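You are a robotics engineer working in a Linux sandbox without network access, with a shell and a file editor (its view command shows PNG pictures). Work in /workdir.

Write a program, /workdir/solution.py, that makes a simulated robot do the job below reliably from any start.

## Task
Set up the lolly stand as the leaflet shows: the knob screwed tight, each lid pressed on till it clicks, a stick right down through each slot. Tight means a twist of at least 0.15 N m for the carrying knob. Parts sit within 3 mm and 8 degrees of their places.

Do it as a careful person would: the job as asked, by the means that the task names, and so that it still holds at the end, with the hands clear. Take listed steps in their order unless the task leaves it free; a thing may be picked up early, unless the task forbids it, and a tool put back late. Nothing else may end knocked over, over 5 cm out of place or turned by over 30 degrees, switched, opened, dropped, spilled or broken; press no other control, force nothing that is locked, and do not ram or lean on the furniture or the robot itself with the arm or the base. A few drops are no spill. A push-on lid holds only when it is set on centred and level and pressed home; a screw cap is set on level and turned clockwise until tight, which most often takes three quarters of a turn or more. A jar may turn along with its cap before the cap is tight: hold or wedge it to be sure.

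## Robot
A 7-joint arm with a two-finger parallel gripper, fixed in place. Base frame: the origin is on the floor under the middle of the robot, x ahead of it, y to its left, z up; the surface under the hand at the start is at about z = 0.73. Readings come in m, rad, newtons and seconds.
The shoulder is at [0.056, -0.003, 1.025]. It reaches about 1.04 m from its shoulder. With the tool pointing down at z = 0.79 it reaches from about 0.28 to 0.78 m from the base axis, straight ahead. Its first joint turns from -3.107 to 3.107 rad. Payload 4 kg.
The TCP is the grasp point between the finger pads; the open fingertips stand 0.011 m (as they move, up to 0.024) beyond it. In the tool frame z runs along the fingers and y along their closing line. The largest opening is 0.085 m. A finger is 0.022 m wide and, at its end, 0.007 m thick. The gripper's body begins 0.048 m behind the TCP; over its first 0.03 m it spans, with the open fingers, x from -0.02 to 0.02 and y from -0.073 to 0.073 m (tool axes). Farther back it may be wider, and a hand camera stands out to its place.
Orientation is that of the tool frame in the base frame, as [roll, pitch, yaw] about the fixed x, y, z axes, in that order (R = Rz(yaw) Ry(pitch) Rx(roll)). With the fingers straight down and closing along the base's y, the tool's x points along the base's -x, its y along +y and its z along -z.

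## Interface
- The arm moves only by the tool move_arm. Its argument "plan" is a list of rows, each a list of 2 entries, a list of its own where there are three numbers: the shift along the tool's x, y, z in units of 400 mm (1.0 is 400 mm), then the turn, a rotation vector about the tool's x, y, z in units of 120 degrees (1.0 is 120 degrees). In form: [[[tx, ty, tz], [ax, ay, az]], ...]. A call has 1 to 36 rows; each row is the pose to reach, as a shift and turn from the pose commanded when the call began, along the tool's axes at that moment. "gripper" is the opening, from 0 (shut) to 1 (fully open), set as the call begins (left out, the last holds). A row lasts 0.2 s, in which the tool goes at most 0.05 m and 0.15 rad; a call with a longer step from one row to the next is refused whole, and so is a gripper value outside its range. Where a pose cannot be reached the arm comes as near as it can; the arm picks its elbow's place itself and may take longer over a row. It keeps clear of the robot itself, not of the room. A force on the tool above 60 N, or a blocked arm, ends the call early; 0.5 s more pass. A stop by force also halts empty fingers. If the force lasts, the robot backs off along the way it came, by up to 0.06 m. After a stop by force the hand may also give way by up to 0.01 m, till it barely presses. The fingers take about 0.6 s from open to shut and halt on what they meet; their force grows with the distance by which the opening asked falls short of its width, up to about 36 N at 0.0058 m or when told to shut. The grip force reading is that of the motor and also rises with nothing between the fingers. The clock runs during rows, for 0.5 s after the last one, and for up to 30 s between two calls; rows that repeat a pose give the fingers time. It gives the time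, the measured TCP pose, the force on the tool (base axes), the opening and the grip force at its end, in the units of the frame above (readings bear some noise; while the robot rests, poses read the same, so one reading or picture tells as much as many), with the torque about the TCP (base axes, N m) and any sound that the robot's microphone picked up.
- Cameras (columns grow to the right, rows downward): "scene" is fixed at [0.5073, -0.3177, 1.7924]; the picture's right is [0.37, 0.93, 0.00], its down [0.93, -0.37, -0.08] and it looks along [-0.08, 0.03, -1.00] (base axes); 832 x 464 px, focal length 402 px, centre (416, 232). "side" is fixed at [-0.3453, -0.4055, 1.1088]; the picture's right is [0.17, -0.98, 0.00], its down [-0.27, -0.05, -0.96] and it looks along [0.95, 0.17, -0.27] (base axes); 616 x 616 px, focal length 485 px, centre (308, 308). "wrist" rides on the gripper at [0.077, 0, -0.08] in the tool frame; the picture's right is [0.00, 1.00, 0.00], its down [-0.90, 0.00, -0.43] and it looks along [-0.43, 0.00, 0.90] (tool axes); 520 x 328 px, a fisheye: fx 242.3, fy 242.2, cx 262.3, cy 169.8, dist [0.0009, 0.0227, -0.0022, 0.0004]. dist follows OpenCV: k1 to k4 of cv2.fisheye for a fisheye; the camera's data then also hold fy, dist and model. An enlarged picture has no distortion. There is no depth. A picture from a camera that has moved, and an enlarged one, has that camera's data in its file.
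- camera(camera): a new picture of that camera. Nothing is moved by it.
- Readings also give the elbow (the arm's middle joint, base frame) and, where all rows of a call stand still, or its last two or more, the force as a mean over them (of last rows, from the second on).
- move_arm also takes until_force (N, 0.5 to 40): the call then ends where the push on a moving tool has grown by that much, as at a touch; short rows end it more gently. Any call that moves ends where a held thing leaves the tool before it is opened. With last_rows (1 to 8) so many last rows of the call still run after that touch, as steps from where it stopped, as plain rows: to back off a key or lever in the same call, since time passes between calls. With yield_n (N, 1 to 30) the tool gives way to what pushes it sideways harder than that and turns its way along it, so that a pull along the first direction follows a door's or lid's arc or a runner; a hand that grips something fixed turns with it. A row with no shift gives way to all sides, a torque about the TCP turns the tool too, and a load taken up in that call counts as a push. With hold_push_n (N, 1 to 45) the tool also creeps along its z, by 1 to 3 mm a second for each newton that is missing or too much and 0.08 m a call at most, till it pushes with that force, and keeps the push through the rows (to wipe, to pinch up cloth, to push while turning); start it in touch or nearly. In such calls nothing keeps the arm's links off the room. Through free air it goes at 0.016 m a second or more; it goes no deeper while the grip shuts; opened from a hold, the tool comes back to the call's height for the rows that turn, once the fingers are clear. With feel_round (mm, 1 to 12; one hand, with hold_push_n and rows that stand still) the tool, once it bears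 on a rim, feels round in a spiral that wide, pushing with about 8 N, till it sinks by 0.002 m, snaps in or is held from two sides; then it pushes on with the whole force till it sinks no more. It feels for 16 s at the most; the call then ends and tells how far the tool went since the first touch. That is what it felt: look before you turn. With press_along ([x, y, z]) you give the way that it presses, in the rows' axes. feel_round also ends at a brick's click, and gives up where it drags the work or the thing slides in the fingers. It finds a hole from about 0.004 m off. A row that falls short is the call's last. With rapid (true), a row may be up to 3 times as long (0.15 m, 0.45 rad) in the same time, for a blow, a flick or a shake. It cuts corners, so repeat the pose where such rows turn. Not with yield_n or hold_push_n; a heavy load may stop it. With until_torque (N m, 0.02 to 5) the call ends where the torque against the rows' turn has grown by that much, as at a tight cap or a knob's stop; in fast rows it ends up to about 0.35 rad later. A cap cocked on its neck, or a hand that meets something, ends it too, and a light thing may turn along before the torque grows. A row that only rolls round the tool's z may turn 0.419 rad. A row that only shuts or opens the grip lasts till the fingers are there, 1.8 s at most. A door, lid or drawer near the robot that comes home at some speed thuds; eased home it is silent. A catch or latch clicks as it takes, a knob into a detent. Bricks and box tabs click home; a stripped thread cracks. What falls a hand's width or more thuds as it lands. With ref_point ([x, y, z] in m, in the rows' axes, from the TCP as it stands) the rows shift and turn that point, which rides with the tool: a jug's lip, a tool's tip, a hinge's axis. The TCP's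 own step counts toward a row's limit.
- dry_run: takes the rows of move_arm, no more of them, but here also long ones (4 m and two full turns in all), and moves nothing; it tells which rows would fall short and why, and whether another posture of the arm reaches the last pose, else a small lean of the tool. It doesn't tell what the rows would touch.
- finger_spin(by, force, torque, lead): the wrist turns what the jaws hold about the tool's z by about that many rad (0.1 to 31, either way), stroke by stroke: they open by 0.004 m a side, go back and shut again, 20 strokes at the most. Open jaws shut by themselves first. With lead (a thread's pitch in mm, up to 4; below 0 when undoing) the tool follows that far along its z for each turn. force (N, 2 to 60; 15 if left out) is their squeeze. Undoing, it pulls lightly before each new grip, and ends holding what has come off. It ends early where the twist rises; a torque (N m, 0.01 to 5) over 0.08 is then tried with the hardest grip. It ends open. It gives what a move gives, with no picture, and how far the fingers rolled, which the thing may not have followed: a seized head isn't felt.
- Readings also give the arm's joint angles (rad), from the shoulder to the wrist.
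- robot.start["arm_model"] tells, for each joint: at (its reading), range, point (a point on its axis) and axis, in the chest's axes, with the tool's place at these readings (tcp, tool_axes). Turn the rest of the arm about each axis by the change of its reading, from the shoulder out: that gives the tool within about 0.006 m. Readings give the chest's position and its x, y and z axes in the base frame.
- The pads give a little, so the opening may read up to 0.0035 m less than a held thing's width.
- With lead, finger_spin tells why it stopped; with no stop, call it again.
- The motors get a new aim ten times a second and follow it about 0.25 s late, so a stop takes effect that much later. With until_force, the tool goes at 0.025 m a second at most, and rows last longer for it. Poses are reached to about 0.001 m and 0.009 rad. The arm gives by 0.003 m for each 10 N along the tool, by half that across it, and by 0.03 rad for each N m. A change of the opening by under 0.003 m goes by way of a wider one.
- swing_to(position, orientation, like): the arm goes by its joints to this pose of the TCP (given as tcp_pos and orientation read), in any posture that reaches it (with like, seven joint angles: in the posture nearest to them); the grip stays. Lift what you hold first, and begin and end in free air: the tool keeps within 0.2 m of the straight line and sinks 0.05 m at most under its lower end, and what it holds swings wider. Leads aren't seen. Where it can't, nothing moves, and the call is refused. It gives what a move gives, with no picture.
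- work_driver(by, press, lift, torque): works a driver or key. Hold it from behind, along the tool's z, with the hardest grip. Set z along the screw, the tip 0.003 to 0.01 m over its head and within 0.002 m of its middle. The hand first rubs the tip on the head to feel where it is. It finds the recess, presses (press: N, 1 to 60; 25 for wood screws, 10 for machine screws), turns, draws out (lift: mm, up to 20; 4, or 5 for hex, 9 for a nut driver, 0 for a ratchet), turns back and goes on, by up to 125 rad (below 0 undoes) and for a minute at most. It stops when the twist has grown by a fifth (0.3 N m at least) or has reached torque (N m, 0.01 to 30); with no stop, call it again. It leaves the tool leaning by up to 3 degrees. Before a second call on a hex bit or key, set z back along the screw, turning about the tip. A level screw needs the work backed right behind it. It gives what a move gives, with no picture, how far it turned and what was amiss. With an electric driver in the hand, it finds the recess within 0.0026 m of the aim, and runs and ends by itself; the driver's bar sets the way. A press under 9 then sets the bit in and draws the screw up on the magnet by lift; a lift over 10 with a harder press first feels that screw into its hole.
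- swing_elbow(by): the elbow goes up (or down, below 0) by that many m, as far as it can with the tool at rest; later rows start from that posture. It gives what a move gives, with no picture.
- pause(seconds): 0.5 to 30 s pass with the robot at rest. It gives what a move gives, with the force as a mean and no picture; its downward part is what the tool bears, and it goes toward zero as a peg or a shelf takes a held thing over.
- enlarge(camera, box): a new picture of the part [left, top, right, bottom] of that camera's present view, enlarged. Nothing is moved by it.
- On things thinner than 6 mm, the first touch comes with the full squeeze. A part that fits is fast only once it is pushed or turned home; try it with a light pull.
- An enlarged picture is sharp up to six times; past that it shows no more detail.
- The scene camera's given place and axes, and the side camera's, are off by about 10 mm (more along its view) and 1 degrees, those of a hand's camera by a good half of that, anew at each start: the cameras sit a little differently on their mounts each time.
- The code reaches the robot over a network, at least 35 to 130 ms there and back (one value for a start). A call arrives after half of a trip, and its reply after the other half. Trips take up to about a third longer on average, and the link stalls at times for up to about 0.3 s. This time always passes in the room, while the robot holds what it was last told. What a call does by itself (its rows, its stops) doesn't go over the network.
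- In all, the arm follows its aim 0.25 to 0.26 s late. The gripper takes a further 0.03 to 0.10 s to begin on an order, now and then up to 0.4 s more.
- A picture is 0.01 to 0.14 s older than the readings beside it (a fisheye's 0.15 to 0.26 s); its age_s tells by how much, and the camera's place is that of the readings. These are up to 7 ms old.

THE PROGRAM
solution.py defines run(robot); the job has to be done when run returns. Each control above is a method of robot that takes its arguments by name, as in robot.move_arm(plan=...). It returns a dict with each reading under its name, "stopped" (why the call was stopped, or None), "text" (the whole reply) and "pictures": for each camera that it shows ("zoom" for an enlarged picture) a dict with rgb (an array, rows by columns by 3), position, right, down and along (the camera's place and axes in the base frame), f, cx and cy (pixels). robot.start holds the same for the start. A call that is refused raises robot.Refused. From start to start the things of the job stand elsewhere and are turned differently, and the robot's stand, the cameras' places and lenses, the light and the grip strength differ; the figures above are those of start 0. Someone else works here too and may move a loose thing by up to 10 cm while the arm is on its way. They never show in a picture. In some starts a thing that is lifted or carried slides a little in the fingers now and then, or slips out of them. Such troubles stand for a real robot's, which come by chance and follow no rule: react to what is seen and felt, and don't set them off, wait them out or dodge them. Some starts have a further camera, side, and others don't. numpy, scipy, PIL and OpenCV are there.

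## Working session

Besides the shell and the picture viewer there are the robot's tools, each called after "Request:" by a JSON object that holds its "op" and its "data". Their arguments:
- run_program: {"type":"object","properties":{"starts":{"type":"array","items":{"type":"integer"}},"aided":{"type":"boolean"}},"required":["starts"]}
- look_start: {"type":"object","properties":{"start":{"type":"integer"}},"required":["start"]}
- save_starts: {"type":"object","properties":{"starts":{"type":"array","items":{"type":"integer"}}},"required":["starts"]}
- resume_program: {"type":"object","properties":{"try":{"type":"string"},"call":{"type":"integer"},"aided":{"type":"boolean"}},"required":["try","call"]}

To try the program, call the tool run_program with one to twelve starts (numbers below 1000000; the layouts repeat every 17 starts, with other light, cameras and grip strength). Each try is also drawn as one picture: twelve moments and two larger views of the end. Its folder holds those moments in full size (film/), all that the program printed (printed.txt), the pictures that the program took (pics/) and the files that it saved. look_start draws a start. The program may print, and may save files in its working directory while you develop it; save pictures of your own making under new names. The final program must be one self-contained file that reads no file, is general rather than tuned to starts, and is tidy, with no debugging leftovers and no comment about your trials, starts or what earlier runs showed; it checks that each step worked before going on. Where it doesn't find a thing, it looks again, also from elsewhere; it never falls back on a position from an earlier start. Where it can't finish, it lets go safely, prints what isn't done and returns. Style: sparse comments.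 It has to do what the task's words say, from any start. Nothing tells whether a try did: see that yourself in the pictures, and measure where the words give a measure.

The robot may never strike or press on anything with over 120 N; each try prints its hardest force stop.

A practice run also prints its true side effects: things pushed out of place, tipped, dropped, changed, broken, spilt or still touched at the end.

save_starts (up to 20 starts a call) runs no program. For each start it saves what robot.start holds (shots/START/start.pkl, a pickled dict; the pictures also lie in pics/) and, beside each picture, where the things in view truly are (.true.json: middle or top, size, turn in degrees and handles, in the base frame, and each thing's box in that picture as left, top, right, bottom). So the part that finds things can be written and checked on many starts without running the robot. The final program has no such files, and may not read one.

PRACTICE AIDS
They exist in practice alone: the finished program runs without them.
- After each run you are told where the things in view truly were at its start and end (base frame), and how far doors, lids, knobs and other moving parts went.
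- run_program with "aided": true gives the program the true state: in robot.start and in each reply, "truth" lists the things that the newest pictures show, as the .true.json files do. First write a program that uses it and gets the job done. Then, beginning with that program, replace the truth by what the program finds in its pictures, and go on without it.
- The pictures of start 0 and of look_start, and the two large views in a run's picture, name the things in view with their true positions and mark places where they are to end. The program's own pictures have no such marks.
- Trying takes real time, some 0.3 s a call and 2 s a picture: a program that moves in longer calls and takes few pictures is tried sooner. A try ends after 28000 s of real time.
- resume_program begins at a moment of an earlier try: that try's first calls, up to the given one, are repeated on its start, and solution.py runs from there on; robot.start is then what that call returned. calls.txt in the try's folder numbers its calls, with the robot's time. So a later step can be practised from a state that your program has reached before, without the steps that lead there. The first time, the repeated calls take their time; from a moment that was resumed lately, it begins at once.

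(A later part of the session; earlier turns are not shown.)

```bash
cd /workdir && sed -n 960,1400p solution.py
```

```text
# turns: in how many turns it fits its seat; entry: how far over its seat it can first touch;
# headings (as indices) and tilts: how the hand may hold it.
Handling = namedtuple('Handling', 'width lows opening turns entry headings tilts')
HEADINGS = np.arange(48) * np.pi / 24
TILTS = (0, .12, .25, .38, .5, .62, .75, -.15, -.3, -.45)
STEEP = tuple(side * tilt for side in (1, -1) for tilt in np.arange(.37, 1.95, .15))
CORNERWISE = tuple(tilt for tilt in STEEP if abs(np.cos(tilt)) > .1)
FROM_ABOVE = (44, 46, 0, 2, 4, 20, 22, 24, 26, 28)
HANDLING = {'holder': Handling(.034, [.0065], .048, 6, .0225, range(48), TILTS),
            'knob': Handling(.0315, [.038], .046, 48, .007, range(48), (0,)),
            'mould': Handling(.0368, [.0575], .05, 48, .052, range(48), TILTS),
            'lid': Handling(.044, [.002], .054, 2, .0105, range(48), TILTS),
            'stick': Handling(.002, [.096], .016, 2, .083, (0, 24), TILTS)}
RIGHTING = {'knob': Handling(.0315, [.034], .046, 24, .01, FROM_ABOVE, STEEP),
            'mould': Handling(.0368, [.0585], .054, 24, .01, FROM_ABOVE, STEEP),
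            'lid': Handling(.044, [.002], .054, 24, .01, (46, 0, 2, 22, 24, 26), STEEP),
            'stick': Handling(.01, [.103, .085, .067], .02, 2, .083, (12, 36), CORNERWISE)}
UPENDING = Handling(.044, [-.008], .054, 24, .01, range(0, 48, 2), np.outer((1, -1), (2.15, 2.25, 2.35, 2.45)).ravel())


class Seat:
    """A place for a part, fixed to the thing that carries it."""

    def __init__(self, host, offset):
        self.host, self.offset = host, offset

    @property
    def pose(self):
        return self.host.pose @ self.offset


class Hold:
    """A part in the fingers: how it was gripped, how it sits there now, and where it can be put down."""

    def __init__(self, part, tool):
        self.part, self.handling, self.rest = part, handling_of(part), part.pose
        self.gripped = self.in_hand = inv(tool) @ part.pose
        self.gripped[1, 3] = 0
        self.parking, self.attempts = False, 0

    def tool(self, pose):
        """Where the tool is when the part has that pose."""
        return pose @ inv(self.in_hand)

    def park(self, place, by):
        """Marks the part to be put down: on a new place, if there is one, turned about its own axis."""
        self.parking = True
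        if place:
            self.rest, self.gripped, self.in_hand = place.pose, self.gripped @ inv(by), self.in_hand @ inv(by)


def handling_of(part):
    if part.kind == 'lid' and lean(part.pose) > 2.5:
        return UPENDING
    return (RIGHTING if part.fallen else HANDLING)[part.kind]


def styles(handling):
    return list(product(handling.lows, handling.tilts))


def grip_on(handling, heading, low, tilt):
    """The tool's pose in the frame of a part that it holds."""
    axes, sine, cosine = attitude(HEADINGS[heading], tilt), abs(np.sin(tilt)), abs(np.cos(tilt))
    bite = .008
    if handling is RIGHTING['stick']:
        # A flat stick is pinched short of its round end, by the pads' corners that rest on the table.
        low, bite = low - .022 * sine, (.0025 - .011 * cosine) / sine
    contact = (low + bite * cosine + .011 * sine) * UP
    return frame(axes, contact - axes[:, 2] * (fingertip(handling.width) - bite))


class Planner:
    """Chooses grips and ways that the arm reaches and that keep the hand off everything else."""

    def __init__(self, arm, scene):
        self.arm, self.scene = arm, scene

    def costs(self, poses, opening, rise, part):
        """How awkward it is to come down to each of these poses."""
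        hand, columns = hand_points(opening), self.scene.columns(part)
        costs = np.array([max(self.arm.strain(pose), self.arm.strain(raised(pose, rise))) for pose in poses])
        for k in np.flatnonzero(np.isfinite(costs)):
            points = apply(poses[k], hand)
            near = columns[columns[:, 2] > points[:, 2].min() - .02]
            low = points[points[:, 2] < near[:, 2].max(initial=0) + .02]
            near = near[norm(near[:, :2] - poses[k][:2, 3]) < norm(low[:, :2] - poses[k][:2, 3]).max(initial=0) + .1]
            gaps = np.maximum(cdist(low[:, :2], near[:, :2]) - near[:, 3], low[:, 2:] - near[:, 2])
            heights = points[:, 2] - self.scene.table
            body_height = heights[hand[:, 2] < -.035].min()
            gaps = np.array([gaps.min(initial=.02), self.scene.wall_gap(points) / 2, body_height / 3])
            tilt = np.pi - lean(poses[k])
            costs[k] += ((.004 / gaps) ** 2).sum() + max(tilt, 3 * tilt - 1.5) + 300 * max(.002 - heights.min(), 0)
            if gaps.min() < .001 or heights.min() < -.002 or (part.kind == 'stick' and tilt > 1.25):
                costs[k] = np.inf
        return costs

    def table(self, part, pose, headings, rise):
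        """The cost of each style and heading of grip on a part at this pose."""
        handling = handling_of(part)
        poses = [pose @ grip_on(handling, heading, *style) for style in styles(handling) for heading in headings]
        table = np.full((len(styles(handling)), len(HEADINGS)), np.inf)
        table[:, list(headings)] = self.costs(poses, handling.opening, rise, part).reshape(len(table), -1)
        return table

    def urgency(self, handling, seat):
        """Far slots go first: a stick that has to be picked off the table may reach only the near ones."""
        return 15 * norm(seat.pose[:3, 3] - self.arm.shoulder) if handling is HANDLING['stick'] else 0

    def taking(self, part):
        return self.table(part, part.pose, handling_of(part).headings, .04)

    def setting(self, part, seats):
        """The cost of each style and heading of grip for setting a part into the best of the seats."""
        handling = handling_of(part)
        rolls = range(0, len(HEADINGS), len(HEADINGS) // handling.turns)
        headings = sorted({(heading + roll) % len(HEADINGS) for heading in handling.headings for roll in rolls})
        tables = [self.table(part, seat.pose, headings, handling.entry + .04) - self.urgency(handling, seat)
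                  for seat in seats]
        return np.min([np.roll(table, roll, 1) for table in tables for roll in rolls] or [np.inf], 0)

    def in_order(self, parts):
        """Fallen parts first, then those with the least choice of grips, while most seats are free."""
        def rank(part):
            choice = np.exp(-self.taking(part)).sum()
            return not part.fallen, choice if choice > .3 else 1e3 - choice

        return sorted(parts, key=rank)

    def grip(self, part, seats):
        """The grip that serves best both to take the part and to set it into one of the seats, if any does."""
        handling, setting = handling_of(part), self.setting(part, seats)
        total = self.taking(part) + setting
        if handling is RIGHTING['stick']:
            # Either end of a lying stick may serve as its top.
            pose, part.pose = part.pose, part.pose @ UPTURNED['stick']
            other = self.taking(part) + setting
            total, part.pose = (other, part.pose) if other.min() < total.min() else (total, pose)
        style, heading = np.unravel_index(total.argmin(), total.shape)
        return grip_on(handling, heading, *styles(handling)[style]) if np.isfinite(total.min()) else None

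    def seat(self, hold, seats):
        """The seat, and the turn in it, that the held part is best set into."""
        handling = hold.handling
        turns = [spun(yaw) for yaw in np.arange(handling.turns) * 2 * np.pi / handling.turns]
        costs = np.array([self.costs([hold.tool(seat.pose @ by) for by in turns], handling.opening,
                                     handling.entry + .03, hold.part) - self.urgency(handling, seat) for seat in seats])
        if np.isinf(costs.min()):
            return None, None
        which, by = np.unravel_index(costs.argmin(), costs.shape)
        return seats[which], turns[by]

    def drag(self, stick, spots):
        """A pose of the shut fingers that bears on a lying stick, and a clear shift toward one of the spots."""
        columns, shares = self.scene.columns(stick), np.linspace(0, 1, 9)
        leaning = [(attitude(heading, tilt), .011 * np.sin(tilt)) for heading in HEADINGS[::4] for tilt in (0, .25, .5)]
        touches = [frame(axes, point + (lift + .001) * UP - axes[:, 2] * fingertip(0))
                   for point in apply(stick.pose, np.outer((.057, .018, .096), UP)) for axes, lift in leaning]
        for shift in sorted(.08 * level(HEADINGS[::3]), key=lambda by: cdist([stick.ball()[0] + by], spots).min()):
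            gaps = [(cdist((stick.outline() + share * shift)[:, :2], columns[:, :2]) - columns[:, 3]).min()
                    for share in shares]
            if min(gaps) > min(gaps[0] - .001, .003):
                costs = sum(self.costs([frame(origin=share * shift) @ touch for touch in touches], 0, .04, stick)
                            for share in shares[::2])
                if np.isfinite(costs.min()):
                    return touches[costs.argmin()], shift
        return None, None

    def haul(self, stand):
        """The shortest shift of the stand to a clear place in easy reach."""
        steps, columns = np.arange(-.15, .15, .005), self.scene.columns(*stand)
        places = stand[0].origin + lattice(steps, steps).reshape(-1, 3)
        places = places[self.arm.reach(places) < UPRIGHT_REACH - .015]
        room = (cdist(places[:, :2], columns[:, :2]) - columns[:, 3]).min(1)
        shifts = places - stand[0].origin
        return frame(origin=shifts[(norm(shifts) + 10 * np.maximum(.1 - room, 0)).argmin()])

    def inland(self, pose):
        """The pose, moved off the walls so far that the hand can turn."""
        for wall in self.scene.walls:
            ends = apply(inv(wall) @ pose, np.array([(0, 0, 0), (0, 0, -WRIST_TO_TCP)]))[:, 0]
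            pose = frame(origin=-wall[:3, 0] * max((ends + (.14, .08)).max(), 0)) @ pose
        return pose

    def way(self, goal, opening, held=None):
        """Goals that lead up, across at a height that clears everything, and down to the goal."""
        start, scene = self.arm.pose, self.scene
        points, columns = hand_points(opening), scene.columns(held)
        if held:
            points = np.vstack([points, apply(inv(start), held.outline())])
        height = max(start[2, 3], goal[2, 3])
        if apart(start, frame(goal[:3, :3], [*goal[:2, 3], start[2, 3]]), .04, .5):
            hanging = max(pose[2, 3] - apply(pose, points)[:, 2].min() for pose in (start, goal))
            height = max(height, scene.table + .09 + hanging)
        least_gap = min(.04, *(scene.wall_gap(apply(pose, points)) - .003 for pose in (start, goal)))
        unbend = avoid_walls = False
        for _ in range(6):
            ends = [raised(pose, height - pose[2, 3]) for pose in (start, goal)]
            via = [frame(attitude(bearing(pose[:3, 1]) + np.pi / 2, 0), pose[:3, 3]) for pose in ends] if unbend else []
            way = [ends[0], *(map(self.inland, via or ends) if avoid_walls else via), ends[1]]
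            path = self.arm.path(way, .015) or [start]
            swept = np.array([apply(pose, points) for pose in path])
            if not unbend and max(map(self.arm.bend, path)) > max(MOST_BEND, *map(self.arm.bend, ends)) + .03:
                unbend = True
                continue
            if not avoid_walls and scene.wall_gap(swept) < least_gap:
                avoid_walls = True
                continue
            swept = swept[len(self.arm.path(way[:1], .015)):].reshape(-1, 3)
            swept = swept[swept[:, 2] < columns[:, 2].max(initial=0) + .018]
            near = cdist(swept[:, :2], columns[:, :2]) < columns[:, 3] + .012
            lift = np.max((columns[:, 2] + .018 - swept[:, 2:])[near], initial=0)
            if lift < .002:
                break
            height += lift
        return [*way, goal]


# ---------------------------------------------------------------- the job

STEPS = {'holder': 1, 'knob': 1, 'mould': 6, 'lid': 6, 'stick': 6}
# Heights of seated parts over the table, and of the knob where it first meets its thread.
SEATED = {'holder': .0565, 'knob': .0785, 'mould': .0085, 'lid': .073, 'stick': .012}
THREAD_START = .0868
# How far over its seat a part may seem to stop and still be in it.
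LEEWAY = {'holder': .01, 'knob': .0035, 'mould': .025, 'lid': .0115, 'stick': .015}
# The span within which a lid may roll between the fingers.
LID_PLAY = 1.2
IN_FINGERS = np.array([.004, .002, .004, .003, .03, .003])
NEARLY_SEATED = np.array([.01, .01, .003, 1e-5, 1e-5, .1])


def vacant(seats, parts):
    return [seat for seat in seats if all(norm(seat.pose[:2, 3] - part.origin[:2]) > .015 for part in parts)]


class Job:
    def __init__(self, robot):
        self.robot, self.arm, self.scene = robot, Arm(robot), Scene()
        self.planner = Planner(self.arm, self.scene)
        self.stand, self.places, self.doubt = [], [], .7
        self.hold = self.lost = self.rack = self.centre = None

    def loose(self, kind):
        return [thing for thing in self.scene.things if thing.kind == kind and thing not in self.stand]

    def fitted(self, kind):
        return [thing for thing in self.stand if thing.kind == kind]

    def to_do(self, kind):
        return STEPS[kind] - len(self.fitted(kind))

    def racked(self):
        return [self.rack, *(stick for stick in self.loose('stick') if not stick.fallen)]

    def slots(self):
        return [Thing('stick', self.rack.pose @ upright(slot + .008 * UP)) for slot in SLOTS]

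    def outward(self, place):
        return bearing(place - self.arm.shoulder)

    # ------------------------------------------------------------ moving and looking

    def carry_along(self):
        """Keeps a held part's pose up to date, and notices if it has slipped out."""
        if hold := self.hold:
            hold.part.pose = self.arm.pose @ hold.in_hand
            if self.arm.width < max(hold.handling.width - .008, .001):
                self.hold, hold.part.pose = None, hold.rest
                # A stick may have dropped back into its slot, so it is tried for there first.
                if hold.part.kind != 'stick':
                    self.lose(hold.part)
                raise Setback('the stick has slipped out')

    def rise(self, height):
        self.arm.move(raised(self.arm.pose, max(self.scene.table + height - self.arm.pose[2, 3], 0)))

    def regain_posture(self):
        """Swings the arm over the table's middle, if need be by way of a straight wrist."""
        arm, outward = self.arm, self.outward(self.centre)
        home = self.planner.inland(frame(attitude(outward, 0), self.centre + .31 * UP))
        with suppress(Setback):
            self.rise(.3)
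        if arm.astray() and arm.pose[2, 3] > self.scene.table + .22:
            arm.swing(home)
            if arm.astray():
                axes = attitude(outward, arm.bend(home))
                with suppress(Setback):
                    arm.move(frame(axes, home[:3, 3] + WRIST_TO_TCP * (axes[:, 2] + UP)))
                arm.swing(home)

    def travel(self, goal, opening=None):
        arm = self.arm
        if arm.astray() and apart(arm.pose, goal, .04, .5):
            self.regain_posture()
        self.carry_along()
        way = self.planner.way(goal, max(arm.width, opening or 0), self.hold and self.hold.part)
        if self.hold and apart(arm.pose, way[0], .01, 1):
            arm.move(way[0])
            self.carry_along()
        arm.move(*way, **({} if opening is None else {'gripper': opening / .085}))
        arm.raise_elbow()
        self.carry_along()

    def look(self, *balls):
        view = self.arm.look(self.scene.error, *balls)
        self.carry_along()
        return view

    def stand_off(self, place, height, heading=None, tilt=None):
        """Brings the camera to a height over a place."""
        reach = self.arm.reach(place)
        place = place + level(self.outward(place)) * max(.34 - reach, 0)
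        axes = attitude(self.outward(place) if heading is None else heading,
                        np.clip(reach - .05, .25, .7) if tilt is None else tilt)
        with suppress(Setback):
            self.travel(self.planner.inland(frame(axes, [*place[:2], self.scene.table + height] - axes @ MOUNT[:3, 3])))

    def views_round(self, centre, spread, height, side=1):
        """One view after another, from places round a centre."""
        facing = upright(centre, self.outward(centre))
        for ahead, aside in ((-1, 1), (-1, -1), (.7, 1), (0, -1), (-1.3, 0), (0, 1.6), (1, 0), (0, 0)):
            self.stand_off(apply(facing, spread * np.array([ahead, aside * side, 0])), height)
            if self.arm.width < .08 and self.arm.pose[2, 3] > self.scene.table + .16:
                self.arm.grip(.085)
            yield self.look()

    # ------------------------------------------------------------ finding things

    def rough_middles(self):
        picture = self.robot.start['pictures']['scene']
        for swing in (.5, -1., 0.):
            middles = self.scene.rough_middles(picture)
            if all(middle is not None for middle in middles):
                return middles
            self.arm.move(spun(-swing * np.sign(self.arm.pose[1, 3]) / 2) @ self.arm.pose)
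            picture = self.robot.camera(camera='scene')['pictures']['scene']
        raise Unfinished('the parts are nowhere to be seen')

    def calibrate(self, first):
        """Views the holder from all sides to learn how the camera sits and how high the table is."""
        scene, outward = self.scene, self.outward(self.centre)
        holder, views = scene.sight_holder(first, self.centre), self.views_round(self.centre, .1, .4)
        while not holder and (view := next(views, None)):
            holder = scene.sight_holder(view, self.centre)
        if not holder:
            raise Unfinished('the ring holder is nowhere to be seen')
        wide, close = [first], []
        for share in (.3, .4):
            place = self.centre + share * (holder.origin - self.centre) - .03 * level(outward)
            toward = wrap(bearing(holder.origin - place) - outward)
            for height, back, tilt in ((.35, 0, .7), (.33, 1.57, .3), (.31, min(3.1, abs(toward) + 2.4), -.1)):
                self.stand_off(place, height, outward + toward - back * np.sign(toward), tilt)
                wide.append(self.look())
                close.append(self.look(holder.ball()))
            if found := scene.calibrate_roughly(wide, self.centre):
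                scene.things.append(found)
                scene.calibrate(wide + close, [found])
                return wide
        raise Unfinished('the ring holder cannot be made out')

    def survey(self):
        arm, scene = self.arm, self.scene
        green, pink = self.rough_middles()
        self.centre = centre = (green + pink) / 2
        outward = self.outward(centre)
        if arm.astray():
            arm.swing(arm.pose)
        with suppress(Setback):
            arm.move(frame(arm.pose[:3, :3], centre - .1 * level(outward) + .31 * UP))
        self.stand_off(centre, .42, outward, .5)
        views = self.calibrate(self.look())
        scene.find_bounds(views, centre, outward)
        for count, view in enumerate(self.views_round(centre, .16, .36, np.sign(wrap(self.outward(green) - outward)))):
            views.append(view)
            if count < 2:
                continue
            for kind in CUTS:
                if missing := STEPS[kind] - len(self.loose(kind)):
                    scene.things += scene.find_standing(kind, views, centre)[:missing]
            for kind in ('base', 'rack'):
                if not self.loose(kind):
                    scene.things += scene.find_fixture(kind, views, centre)
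            missing = [kind for kind in ('base', 'rack', *CUTS) if len(self.loose(kind)) < STEPS.get(kind, 1)]
            if not missing:
                break
        if not self.loose('base') or not self.loose('rack'):
            raise Unfinished(f'not found: {", ".join(missing)}')
        self.stand, (self.rack,) = self.loose('base'), self.loose('rack')
        self.places = np.array([thing.origin for thing in scene.things])
        scene.find_clutter(views, centre, self.rack)
        scene.things += self.slots()

    def lose(self, part):
        self.scene.things.remove(part)
        self.lost, self.stand = part, [thing for thing in self.stand if thing is not part]
        raise Setback(f'the {part.kind} is not where it was')

    def find(self, kind, views, centre, half):
        """Parts of that kind that the views show, other than the known ones."""
        scene = self.scene
        if kind == 'holder':
            holder = scene.find_holder(views[-1], centre)
            return [holder] if holder and fit(views, [holder], scene.things) > .4 else []
        if kind == 'stick':
            return scene.find_stick(views, centre, half)
        return scene.find_standing(kind, views, centre, half) or scene.find_fallen(kind, views, centre, half)

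    def search(self, kind):
        """Looks for missing parts, first round the one last lost and then all over the table."""
        scene, views = self.scene, []
        areas = [(self.lost.origin, .06, .28, .3, 5)] if self.lost else []
        self.lost = None
        for centre, spread, height, half, count in [*areas, (self.centre, .16, .36, .6, 8)]:
            for view in islice(self.views_round(centre, spread, height), count):
                views = views[-3:] + [view]
                if len(views) < 3:
                    continue
                found = [part for part in self.find(kind, views, centre, half) if self.arm.reach(part.origin) > .25]
                scene.things += found[:self.to_do(kind) - len(self.loose(kind))]
                if len(self.loose(kind)) == self.to_do(kind):
                    return
        if not self.loose(kind):
            raise Unfinished(f'a {kind} is nowhere to be seen')

    def follow(self, group, side=1):
        """Finds the stand or the rack again, with all that is on it, when it is not where it was."""
        lead = group[0]
        views = list(islice(self.views_round(lead.origin, .08, .34, side), 4))
        score, pose = self.scene.sight(lead.kind, views, lead.origin, .25)
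        if score > .2:
            by = wrap(bearing(pose[:3, 0]) - lead.yaw, np.pi) if lead is self.rack else 0.
            move = upright(pose[:3, 3], by) @ inv(upright(lead.origin))
            for thing in group:
                thing.pose = move @ thing.pose

    def locate(self, part, span=np.pi):
        """Looks closely at a loose part, and gives it up if it is no longer about where it was."""
        if part in self.racked():
            self.locate_rack()
            return
```

```bash
cd /workdir && sed -n 1400,1800p solution.py
```

```text
            return
        view = self.look(part.ball())
        share = fit([view], [part], self.scene.things, .008)
        if part.kind == 'lid' and not part.fallen:
            fit_yaw(view, part, slot_edges, span)
        if share < (.3 if part.fallen else .45):
            self.lose(part)

    def locate_rack(self):
        """Places the sticks by the edges of their rack. A poor fit is doubted less each time it is checked."""
        rack, before = self.rack, self.rack.pose
        share = fit([self.look(rack.ball())], [rack], self.scene.things, .008, NEARLY_STANDING)
        for stick in self.racked()[1:]:
            stick.pose = rack.pose @ inv(before) @ stick.pose
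        if share < self.doubt:
            self.doubt *= .7
            self.follow(self.racked())
            raise Setback('the rack is not where it was')

    def view_stand(self):
        """Measures the stand from straight above, with the turn of the post or of the holder on it."""
        base, scene = self.stand[0], self.scene
        for side in (1, -1, 1, -1):
            self.stand_off(base.origin, .27, tilt=.5)
            if fit_turned(self.look((base.origin + .04 * UP, .1)), self.stand, scene.things):
                break
            self.follow(self.stand, side)
        else:
            raise Unfinished('the stand cannot be made out')
        if not self.fitted('holder'):
            view = self.look((base.origin + .075 * UP, .015))
            fit([view], [base], [], .003)
            fit_yaw(view, base, post_edges, np.pi / 3)

    # ------------------------------------------------------------ handling a part

    def pick(self, part, grip, places):
        arm, handling = self.arm, handling_of(part)
        lying_stick = handling is RIGHTING['stick']
        for _ in range(4):
            planned = part.pose @ grip
            self.travel(raised(planned, .03), handling.opening)
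            self.locate(part)
            if not apart(planned, part.pose @ grip, .006, .1):
                break
            if (grip := self.planner.grip(part, places)) is None:
                raise Setback(f'the {part.kind} cannot be taken as it lies')
        else:
            raise Setback(f'the {part.kind} does not keep still')
        goal = part.pose @ grip
        if apart(planned, goal, .003, .05):
            arm.move(raised(goal, .03))
        # A lying stick is so thin that the fingers go on till they feel the table.
        deeper = .006 * lying_stick
        if arm.feel(raised(goal, -deeper), 5, .008) and arm.pose[2, 3] - goal[2, 3] > .004:
            arm.failed.append(goal)
            raise Setback(f'the fingers met something on their way to the {part.kind}')
        arm.run([arm.pose])
        self.locate(part, LID_PLAY)
        if apart(arm.pose, part.pose @ grip, .005 + deeper, .15):
            raise Setback(f'the {part.kind} is not between the fingers')
        arm.grip(0)
        if not max(handling.width - .0045, .001) < arm.width < handling.width + .003:
            empty = arm.width < .001
            if lying_stick and not empty:
                self.tip_over(part)
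            arm.grip(handling.opening)
            if empty or lying_stick:
                self.lose(part)
            raise Setback(f'the fingers have not closed well on the {part.kind}')
        self.hold = Hold(part, arm.pose)
        if part.fallen:
            self.draw_out()

    def tip_over(self, stick):
        """Tilts a pinched stick that rests on its narrow edge, so that it falls flat when it is let go."""
        tilted = [raised(stick.pose @ spun(roll) @ inv(stick.pose) @ self.arm.pose, .005) for roll in (.3, -.3)]
        self.arm.feel(tilted[self.planner.costs(tilted, RIGHTING['stick'].opening, 0, stick).argmin()], 5)

    def draw_out(self):
        """Draws the held part along the table till none of it lies under the stand's rings."""
        arm, hold, axis = self.arm, self.hold, self.stand[0].origin
        if (under := .09 - norm((hold.part.outline() - axis)[:, :2]).min()) > 0:
            arm.feel(frame(origin=under * level(bearing(arm.pose[:3, 3] - axis)) + .002 * UP) @ arm.pose, 5, .008)
            hold.rest = raised(arm.pose @ hold.in_hand, -.002)

    def check_grip(self, view):
        """Measures how far the held part has slid or turned in the fingers."""
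        hold, kind = self.hold, self.hold.part.kind
        gripped = part = Thing(kind, view.tool @ hold.gripped)
        if kind != 'stick':
            spins = (0, .07, -.07, .14, -.14, .21, -.21) if kind == 'holder' else (0,)
            slack = IN_FINGERS + [0, 0, 0, 0, 0, max(spins) / 4]
            trials = [Thing(kind, raised(gripped.pose, -slide) @ spun(spin))
                      for spin, slide in product(spins, (0, .004, .008, .012))]
            shares = [fit([view], [trial], [], .003, slack, view.tool) for trial in trials]
            best = trials[np.argmax(shares)]
            if max(shares) > .6 and apart(gripped.pose, best.pose, .0025, .03):
                part = best
        if hold.handling is HANDLING['lid']:
            fit_yaw(view, part, slot_edges, LID_PLAY)
        hold.in_hand = inv(view.tool) @ part.pose
        self.carry_along()

    def check_stand(self, view, host):
        share = fit([view], self.stand, self.scene.things)
        if share < .25:
            if self.hold:
                self.put_down()
            self.view_stand()
            raise Setback('the stand is not where it was')
        if host.kind in ('mould', 'lid'):
            before = host.pose
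            share = fit([view], [host], self.scene.things, .002, STANDING / 10)
            if share < .5:
                host.pose = before

    def place(self, seats):
        """Sets the held part into one of the seats and lets go."""
        arm, hold, part = self.arm, self.hold, self.hold.part
        entry = hold.handling.entry
        for _ in range(3):
            seat, by = self.planner.seat(hold, seats)
            if seat is None:
                self.put_down()
                raise Setback(f'the {part.kind} cannot be set in as it is held')
            planned = hold.tool(seat.pose @ by)
            self.travel(raised(planned, entry + .033))
            view = self.look(part.ball(), (seat.pose[:3, 3] + entry * UP, .06 if part.kind == 'knob' else .035))
            self.check_grip(view)
            if hold.handling is RIGHTING['stick'] and not shows_wood(view, part, .006, .018):
                self.put_down()
                raise Setback('the stick has swung in the fingers')
            self.check_stand(view, seat.host)
            goal = hold.tool(seat.pose @ by)
            if not apart(planned, goal, .005, .08):
                break
        else:
            raise Setback(f'the {part.kind} does not keep still in the fingers')
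        arm.clicked = False
        if not arm.feel(raised(goal, entry + .006), 4):
            arm.settle(raised(goal, entry + .006))
        if part.kind == 'lid':
            self.press_home(goal)
        else:
            self.lower(goal)
        self.hold, part.pose = None, seat.pose @ by
        self.stand.append(part)
        if part.kind == 'knob':
            self.screw_tight(part)
            part.pose = raised(part.pose, SEATED['knob'] - THREAD_START)
        else:
            arm.grip(hold.handling.opening)

    def lower(self, goal):
        """Lowers the held part till it bears on its seat, stirring it if it is held up on the way."""
        arm, hold = self.arm, self.hold
        for attempt in range(3):
            if attempt:
                self.stir(raised(goal, arm.pose[2, 3] - goal[2, 3] - .002) @ hold.in_hand, .001 * (attempt + .5))
            touched = arm.feel(raised(goal, -.008), 4)
            if not touched:
                raise Setback(f'the {hold.part.kind} has met no seat')
            if arm.pose[2, 3] - goal[2, 3] < LEEWAY[hold.part.kind] or arm.clicked:
                return
        raise Setback(f'the {hold.part.kind} has not gone down into its seat')

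    def stir(self, middle, radius):
        """Moves the held part in a small spiral and turns it to and fro, so that it finds its way in."""
        spiral = [upright(radius * np.sin(phase / 4) * level(phase), .07 * np.sin(phase / 2))
                  for phase in np.linspace(0, 4 * np.pi, 17)]
        self.arm.run([self.hold.tool(middle @ offset) for offset in spiral])

    def press_home(self, goal):
        """Lowers a lid and presses it ever harder. Once it has clicked it is on, whatever else has happened."""
        arm = self.arm
        with suppress(Setback):
            self.lower(goal)
            for force in (8, 16, 28):
                if not arm.clicked:
                    arm.press(raised(arm.pose, -max(arm.pose[2, 3] - goal[2, 3], 0) - .001 * force - .003), force)
        if not arm.clicked:
            raise Setback('the lid has not clicked')

    def screw_tight(self, knob):
        """Bears lightly on the knob, so that its thread takes before the fingers open, and spins it down."""
        arm = self.arm
        arm.run([arm.pose] * 8, np.inf, hold_push_n=3)
        for _ in range(12):
            arm.reply = self.robot.finger_spin(by=20, force=15, torque=.06, lead=1.25)
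            arm.pose = arm.measured()
            if arm.width < HANDLING['knob'].width - .008:
                self.lose(knob)
            with suppress(Setback):
                if arm.reply['stopped'] and abs(arm.reply['fingers rolled']) < 3 and self.tighten():
                    return
        raise Unfinished('the knob does not get tight')

    def tighten(self):
        """Twists the knob while pressing on it, so that the stand cannot turn. Returns whether it is tight."""
        arm, place = self.arm, self.arm.pose[:3, 3]
        arm.move(frame(attitude(self.outward(place) + .5, 0), place), gripper=HANDLING['knob'].opening / .085)
        arm.grip(0)
        borne = 0
        for torque in (.15, .2, .24, .24, .28, .28):
            arm.run([arm.pose] * 3, np.inf, hold_push_n=8)
            twisted = arm.reply['moment'][2]
            if arm.run([arm.pose @ spun(.015 * k) for k in range(1, 13)], np.inf, hold_push_n=8, until_torque=torque):
                borne = max(borne, torque + min(twisted, 0))
            elif torque > .24:
                break
        arm.grip(HANDLING['knob'].opening)
        arm.pose = arm.measured()
        return borne > .19

    def confirm(self, part):
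        """Backs off a part that has been let go and looks at how it sits."""
        arm, expected = self.arm, part.pose
        arm.move(raised(arm.pose, .035))
        view = self.look(part.ball())
        if part.kind == 'stick':
            if not shows_wood(view, part, .088, .1):
                self.lose(part)
            return
        if part.kind == 'holder':
            fit_turned(view, [part], self.scene.things)
        share = fit([view], [part], self.scene.things, .003, NEARLY_SEATED)
        if part.kind in ('holder', 'mould') and (share < .4 or apart(expected, part.pose, .005, .2)):
            self.stand.remove(part)
            raise Setback(f'the {part.kind} does not sit right')
        part.pose = raised(part.pose, expected[2, 3] - part.origin[2]) if share > .4 else expected
        if part.kind == 'lid':
            self.straighten(view, part, bearing(expected[:3, 0]))

    def straighten(self, view, lid, yaw):
        """Turns a lid, and its mould with it, if its slot is askew."""
        arm = self.arm
        fit_yaw(view, lid, slot_edges, LID_PLAY)
        if abs(askew := wrap(yaw - lid.yaw, np.pi)) > .085:
            arm.feel(raised(arm.pose, -.033), 5, .008)
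            arm.grip(0)
            arm.move(upright(lid.origin, askew) @ inv(upright(lid.origin)) @ arm.pose)
            arm.grip(HANDLING['lid'].opening)
            arm.move(raised(arm.pose, .035))
            fit_yaw(self.look(lid.ball()), lid, slot_edges, LID_PLAY)

    def put_down(self):
        """Stands the held part on its resting place."""
        arm, hold = self.arm, self.hold
        self.travel(raised(hold.tool(hold.rest), .05))
        self.check_grip(self.look(hold.part.ball()))
        arm.feel(raised(hold.tool(hold.rest), -.008), 3)
        arm.grip(hold.handling.opening)
        self.hold, hold.part.pose = None, hold.rest
        arm.move(raised(arm.pose, .04))

    def free_spots(self, part):
        """Clear places in easy reach, between those where the parts first stood."""
        places = ((self.places[:, None] + self.places) / 2)[np.triu_indices(len(self.places))]
        places = places[abs(self.arm.reach(places) - .47) < .15]
        columns, spots = self.scene.columns(part), []
        room = (cdist(places[:, :2], columns[:, :2]) - columns[:, 3]).min(1)
        for place in places[np.argsort(-room)][:np.sum(room >= min(room.max(), .05))]:
            if all(norm(place - spot) > .05 for spot in spots):
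                spots.append(place)
        return spots[:6]

    def destinations(self, part, seats):
        """Where a part may be taken, best first: to a seat, to stand on a free spot, or to lie there more handily."""
        if not part.fallen:
            yield seats
            if np.isinf(self.planner.setting(part, seats)).all():
                return
        spots = self.free_spots(part)
        yield (goals := [Thing(part.kind, upright(spot)) for spot in spots] if part.kind in CUTS else seats)
        if part.fallen:
            lying = [Thing(part.kind, upright(spot, self.outward(spot) + yaw) @ LYING[part.kind])
                     for spot in spots[:4] for yaw in (1.6, 2.4, np.pi, -2.4, -1.6)]
            onward = self.planner.setting(Thing(part.kind, LYING[part.kind]), goals)
            yield [thing for thing in lying if np.min(self.planner.taking(thing) + onward) < 15]

    def drag(self, stick):
        """Slides a lying stick that cannot be pinched into the open, if there is a way."""
        arm, (touch, shift) = self.arm, self.planner.drag(stick, self.free_spots(stick))
        if touch is not None:
            self.travel(raised(touch, .02), 0)
            arm.feel(raised(touch, -.006), 4)
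            arm.run(arm.path([frame(origin=shift) @ arm.pose], .008), np.inf, hold_push_n=5)
            stick.pose = frame(origin=shift) @ stick.pose
            self.lose(stick)

    def draw_near(self):
        """Slides the stand nearer by the holder's hub, so that the knob can be screwed on from straight above."""
        arm, holder, opening = self.arm, self.stand[1], HANDLING['holder'].opening
        if (grip := self.planner.grip(holder, [holder])) is None:
            raise Unfinished('the stand is out of reach')
        self.travel(raised(holder.pose @ grip, .03), opening)
        self.check_stand(self.look(holder.ball()), holder)
        if arm.feel(holder.pose @ grip, 5, .008):
            raise Setback('the fingers met something on their way to the stand')
        arm.grip(0)
        start = arm.pose
        with suppress(Setback):
            arm.feel(self.planner.haul(self.stand) @ start, 10)
        arm.grip(opening)
        for thing in self.stand:
            thing.pose = frame(origin=(arm.pose - start)[:3, 3] * (1, 1, 0)) @ thing.pose
        self.view_stand()

    def take(self, kind, seats):
        """Picks up the first loose part that can be brought nearer to a seat."""
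        for part in self.planner.in_order(self.loose(kind)):
            for places in self.destinations(part, seats):
                if (grip := self.planner.grip(part, places)) is not None:
                    self.pick(part, grip, places)
                    if places is not seats:
                        self.hold.park(*self.planner.seat(self.hold, places))
                    return
        if kind == 'stick' and part.fallen:
            self.drag(part)
        raise Unfinished(f'there is no room to take a {kind} to its place')

    # ------------------------------------------------------------ the leaflet's steps

    def seats(self, kind):
        base = self.stand[0]
        if kind == 'holder':
            return [Seat(base, upright(SEATED[kind] * UP))]
        if kind == 'knob':
            return [Seat(base, upright(THREAD_START * UP))]
        holder = self.fitted('holder')[0]
        if kind == 'mould':
            return [Seat(holder, upright(ring + (SEATED[kind] - SEATED['holder']) * UP)) for ring in RINGS]
        # The leaflet shows all slots parallel, along a pair of spokes.
        outward = self.outward(base.origin)
        slots = outward + wrap(holder.yaw - outward, np.pi / 3)
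        return [Seat(host, upright((SEATED[kind] - SEATED[host.kind]) * UP, (slots - host.yaw) * (kind == 'lid')))
                for host in self.fitted('mould' if kind == 'lid' else 'lid')]

    def advance(self, kind, seats):
        """Does the next thing toward filling the seats."""
        if not self.hold:
            if kind == 'knob' and self.arm.reach(self.stand[0].origin) > UPRIGHT_REACH:
                self.draw_near()
                return
            if self.lost or not self.loose(kind):
                self.search(kind)
            self.take(kind, seats)
        if self.hold.parking or self.hold.attempts == 3:
            self.put_down()
        else:
            self.hold.attempts += 1
            self.place(seats)
            self.confirm(self.stand[-1])

    def assemble(self, kind):
        if kind in ('holder', 'knob', 'mould'):
            self.view_stand()
        seats, trouble = self.seats(kind), f'the {kind} cannot be brought to its place'
        for _ in range(STEPS[kind] + 24):
            try:
                self.advance(kind, vacant(seats, self.fitted(kind)))
            except Setback as setback:
                trouble = str(setback)
                with suppress(Setback):
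                    self.carry_along()
                with suppress(Setback):
                    clear = .04 + (self.hold.handling.entry if self.hold else 0)
                    self.rise(min(self.arm.pose[2, 3] - self.scene.table + clear, .32))
            if not self.to_do(kind):
                return
        raise Unfinished(trouble)

    def withdraw(self):
        for _ in range(3):
            with suppress(Setback):
                if self.hold:
                    self.put_down()
        self.rise(.25)


def run(robot):
    job = Job(robot)
    try:
        job.survey()
        for kind in STEPS:
            job.assemble(kind)
    except Exception as reason:
        print(f'Stopped: {reason}.')
    try:
        job.withdraw()
    except (Setback, robot.Refused) as reason:
        print(f'Could not clear the hand away: {reason}.')
    left = ', '.join(f'{job.to_do(kind)} x {kind}' for kind in STEPS if job.to_do(kind))
    print(f'Not fitted: {left}.' if left else 'The lolly stand is set up.')
```

```bash
cd /workdir && cp solution.py dev/final_048.py && rm -rf dev/src_048 && cp -r src dev/src_048 && grep -n -E "log\(|#D|truth|pickle|open\(" solution.py
```

```text
356:        logs = np.log(self.rgb + 8)
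516:        light = self.lay(view, np.log(view.channels[LIGHT] + 8), height)
604:        light = ground.lay(view, np.log(view.channels[LIGHT] + 8), .003)
```

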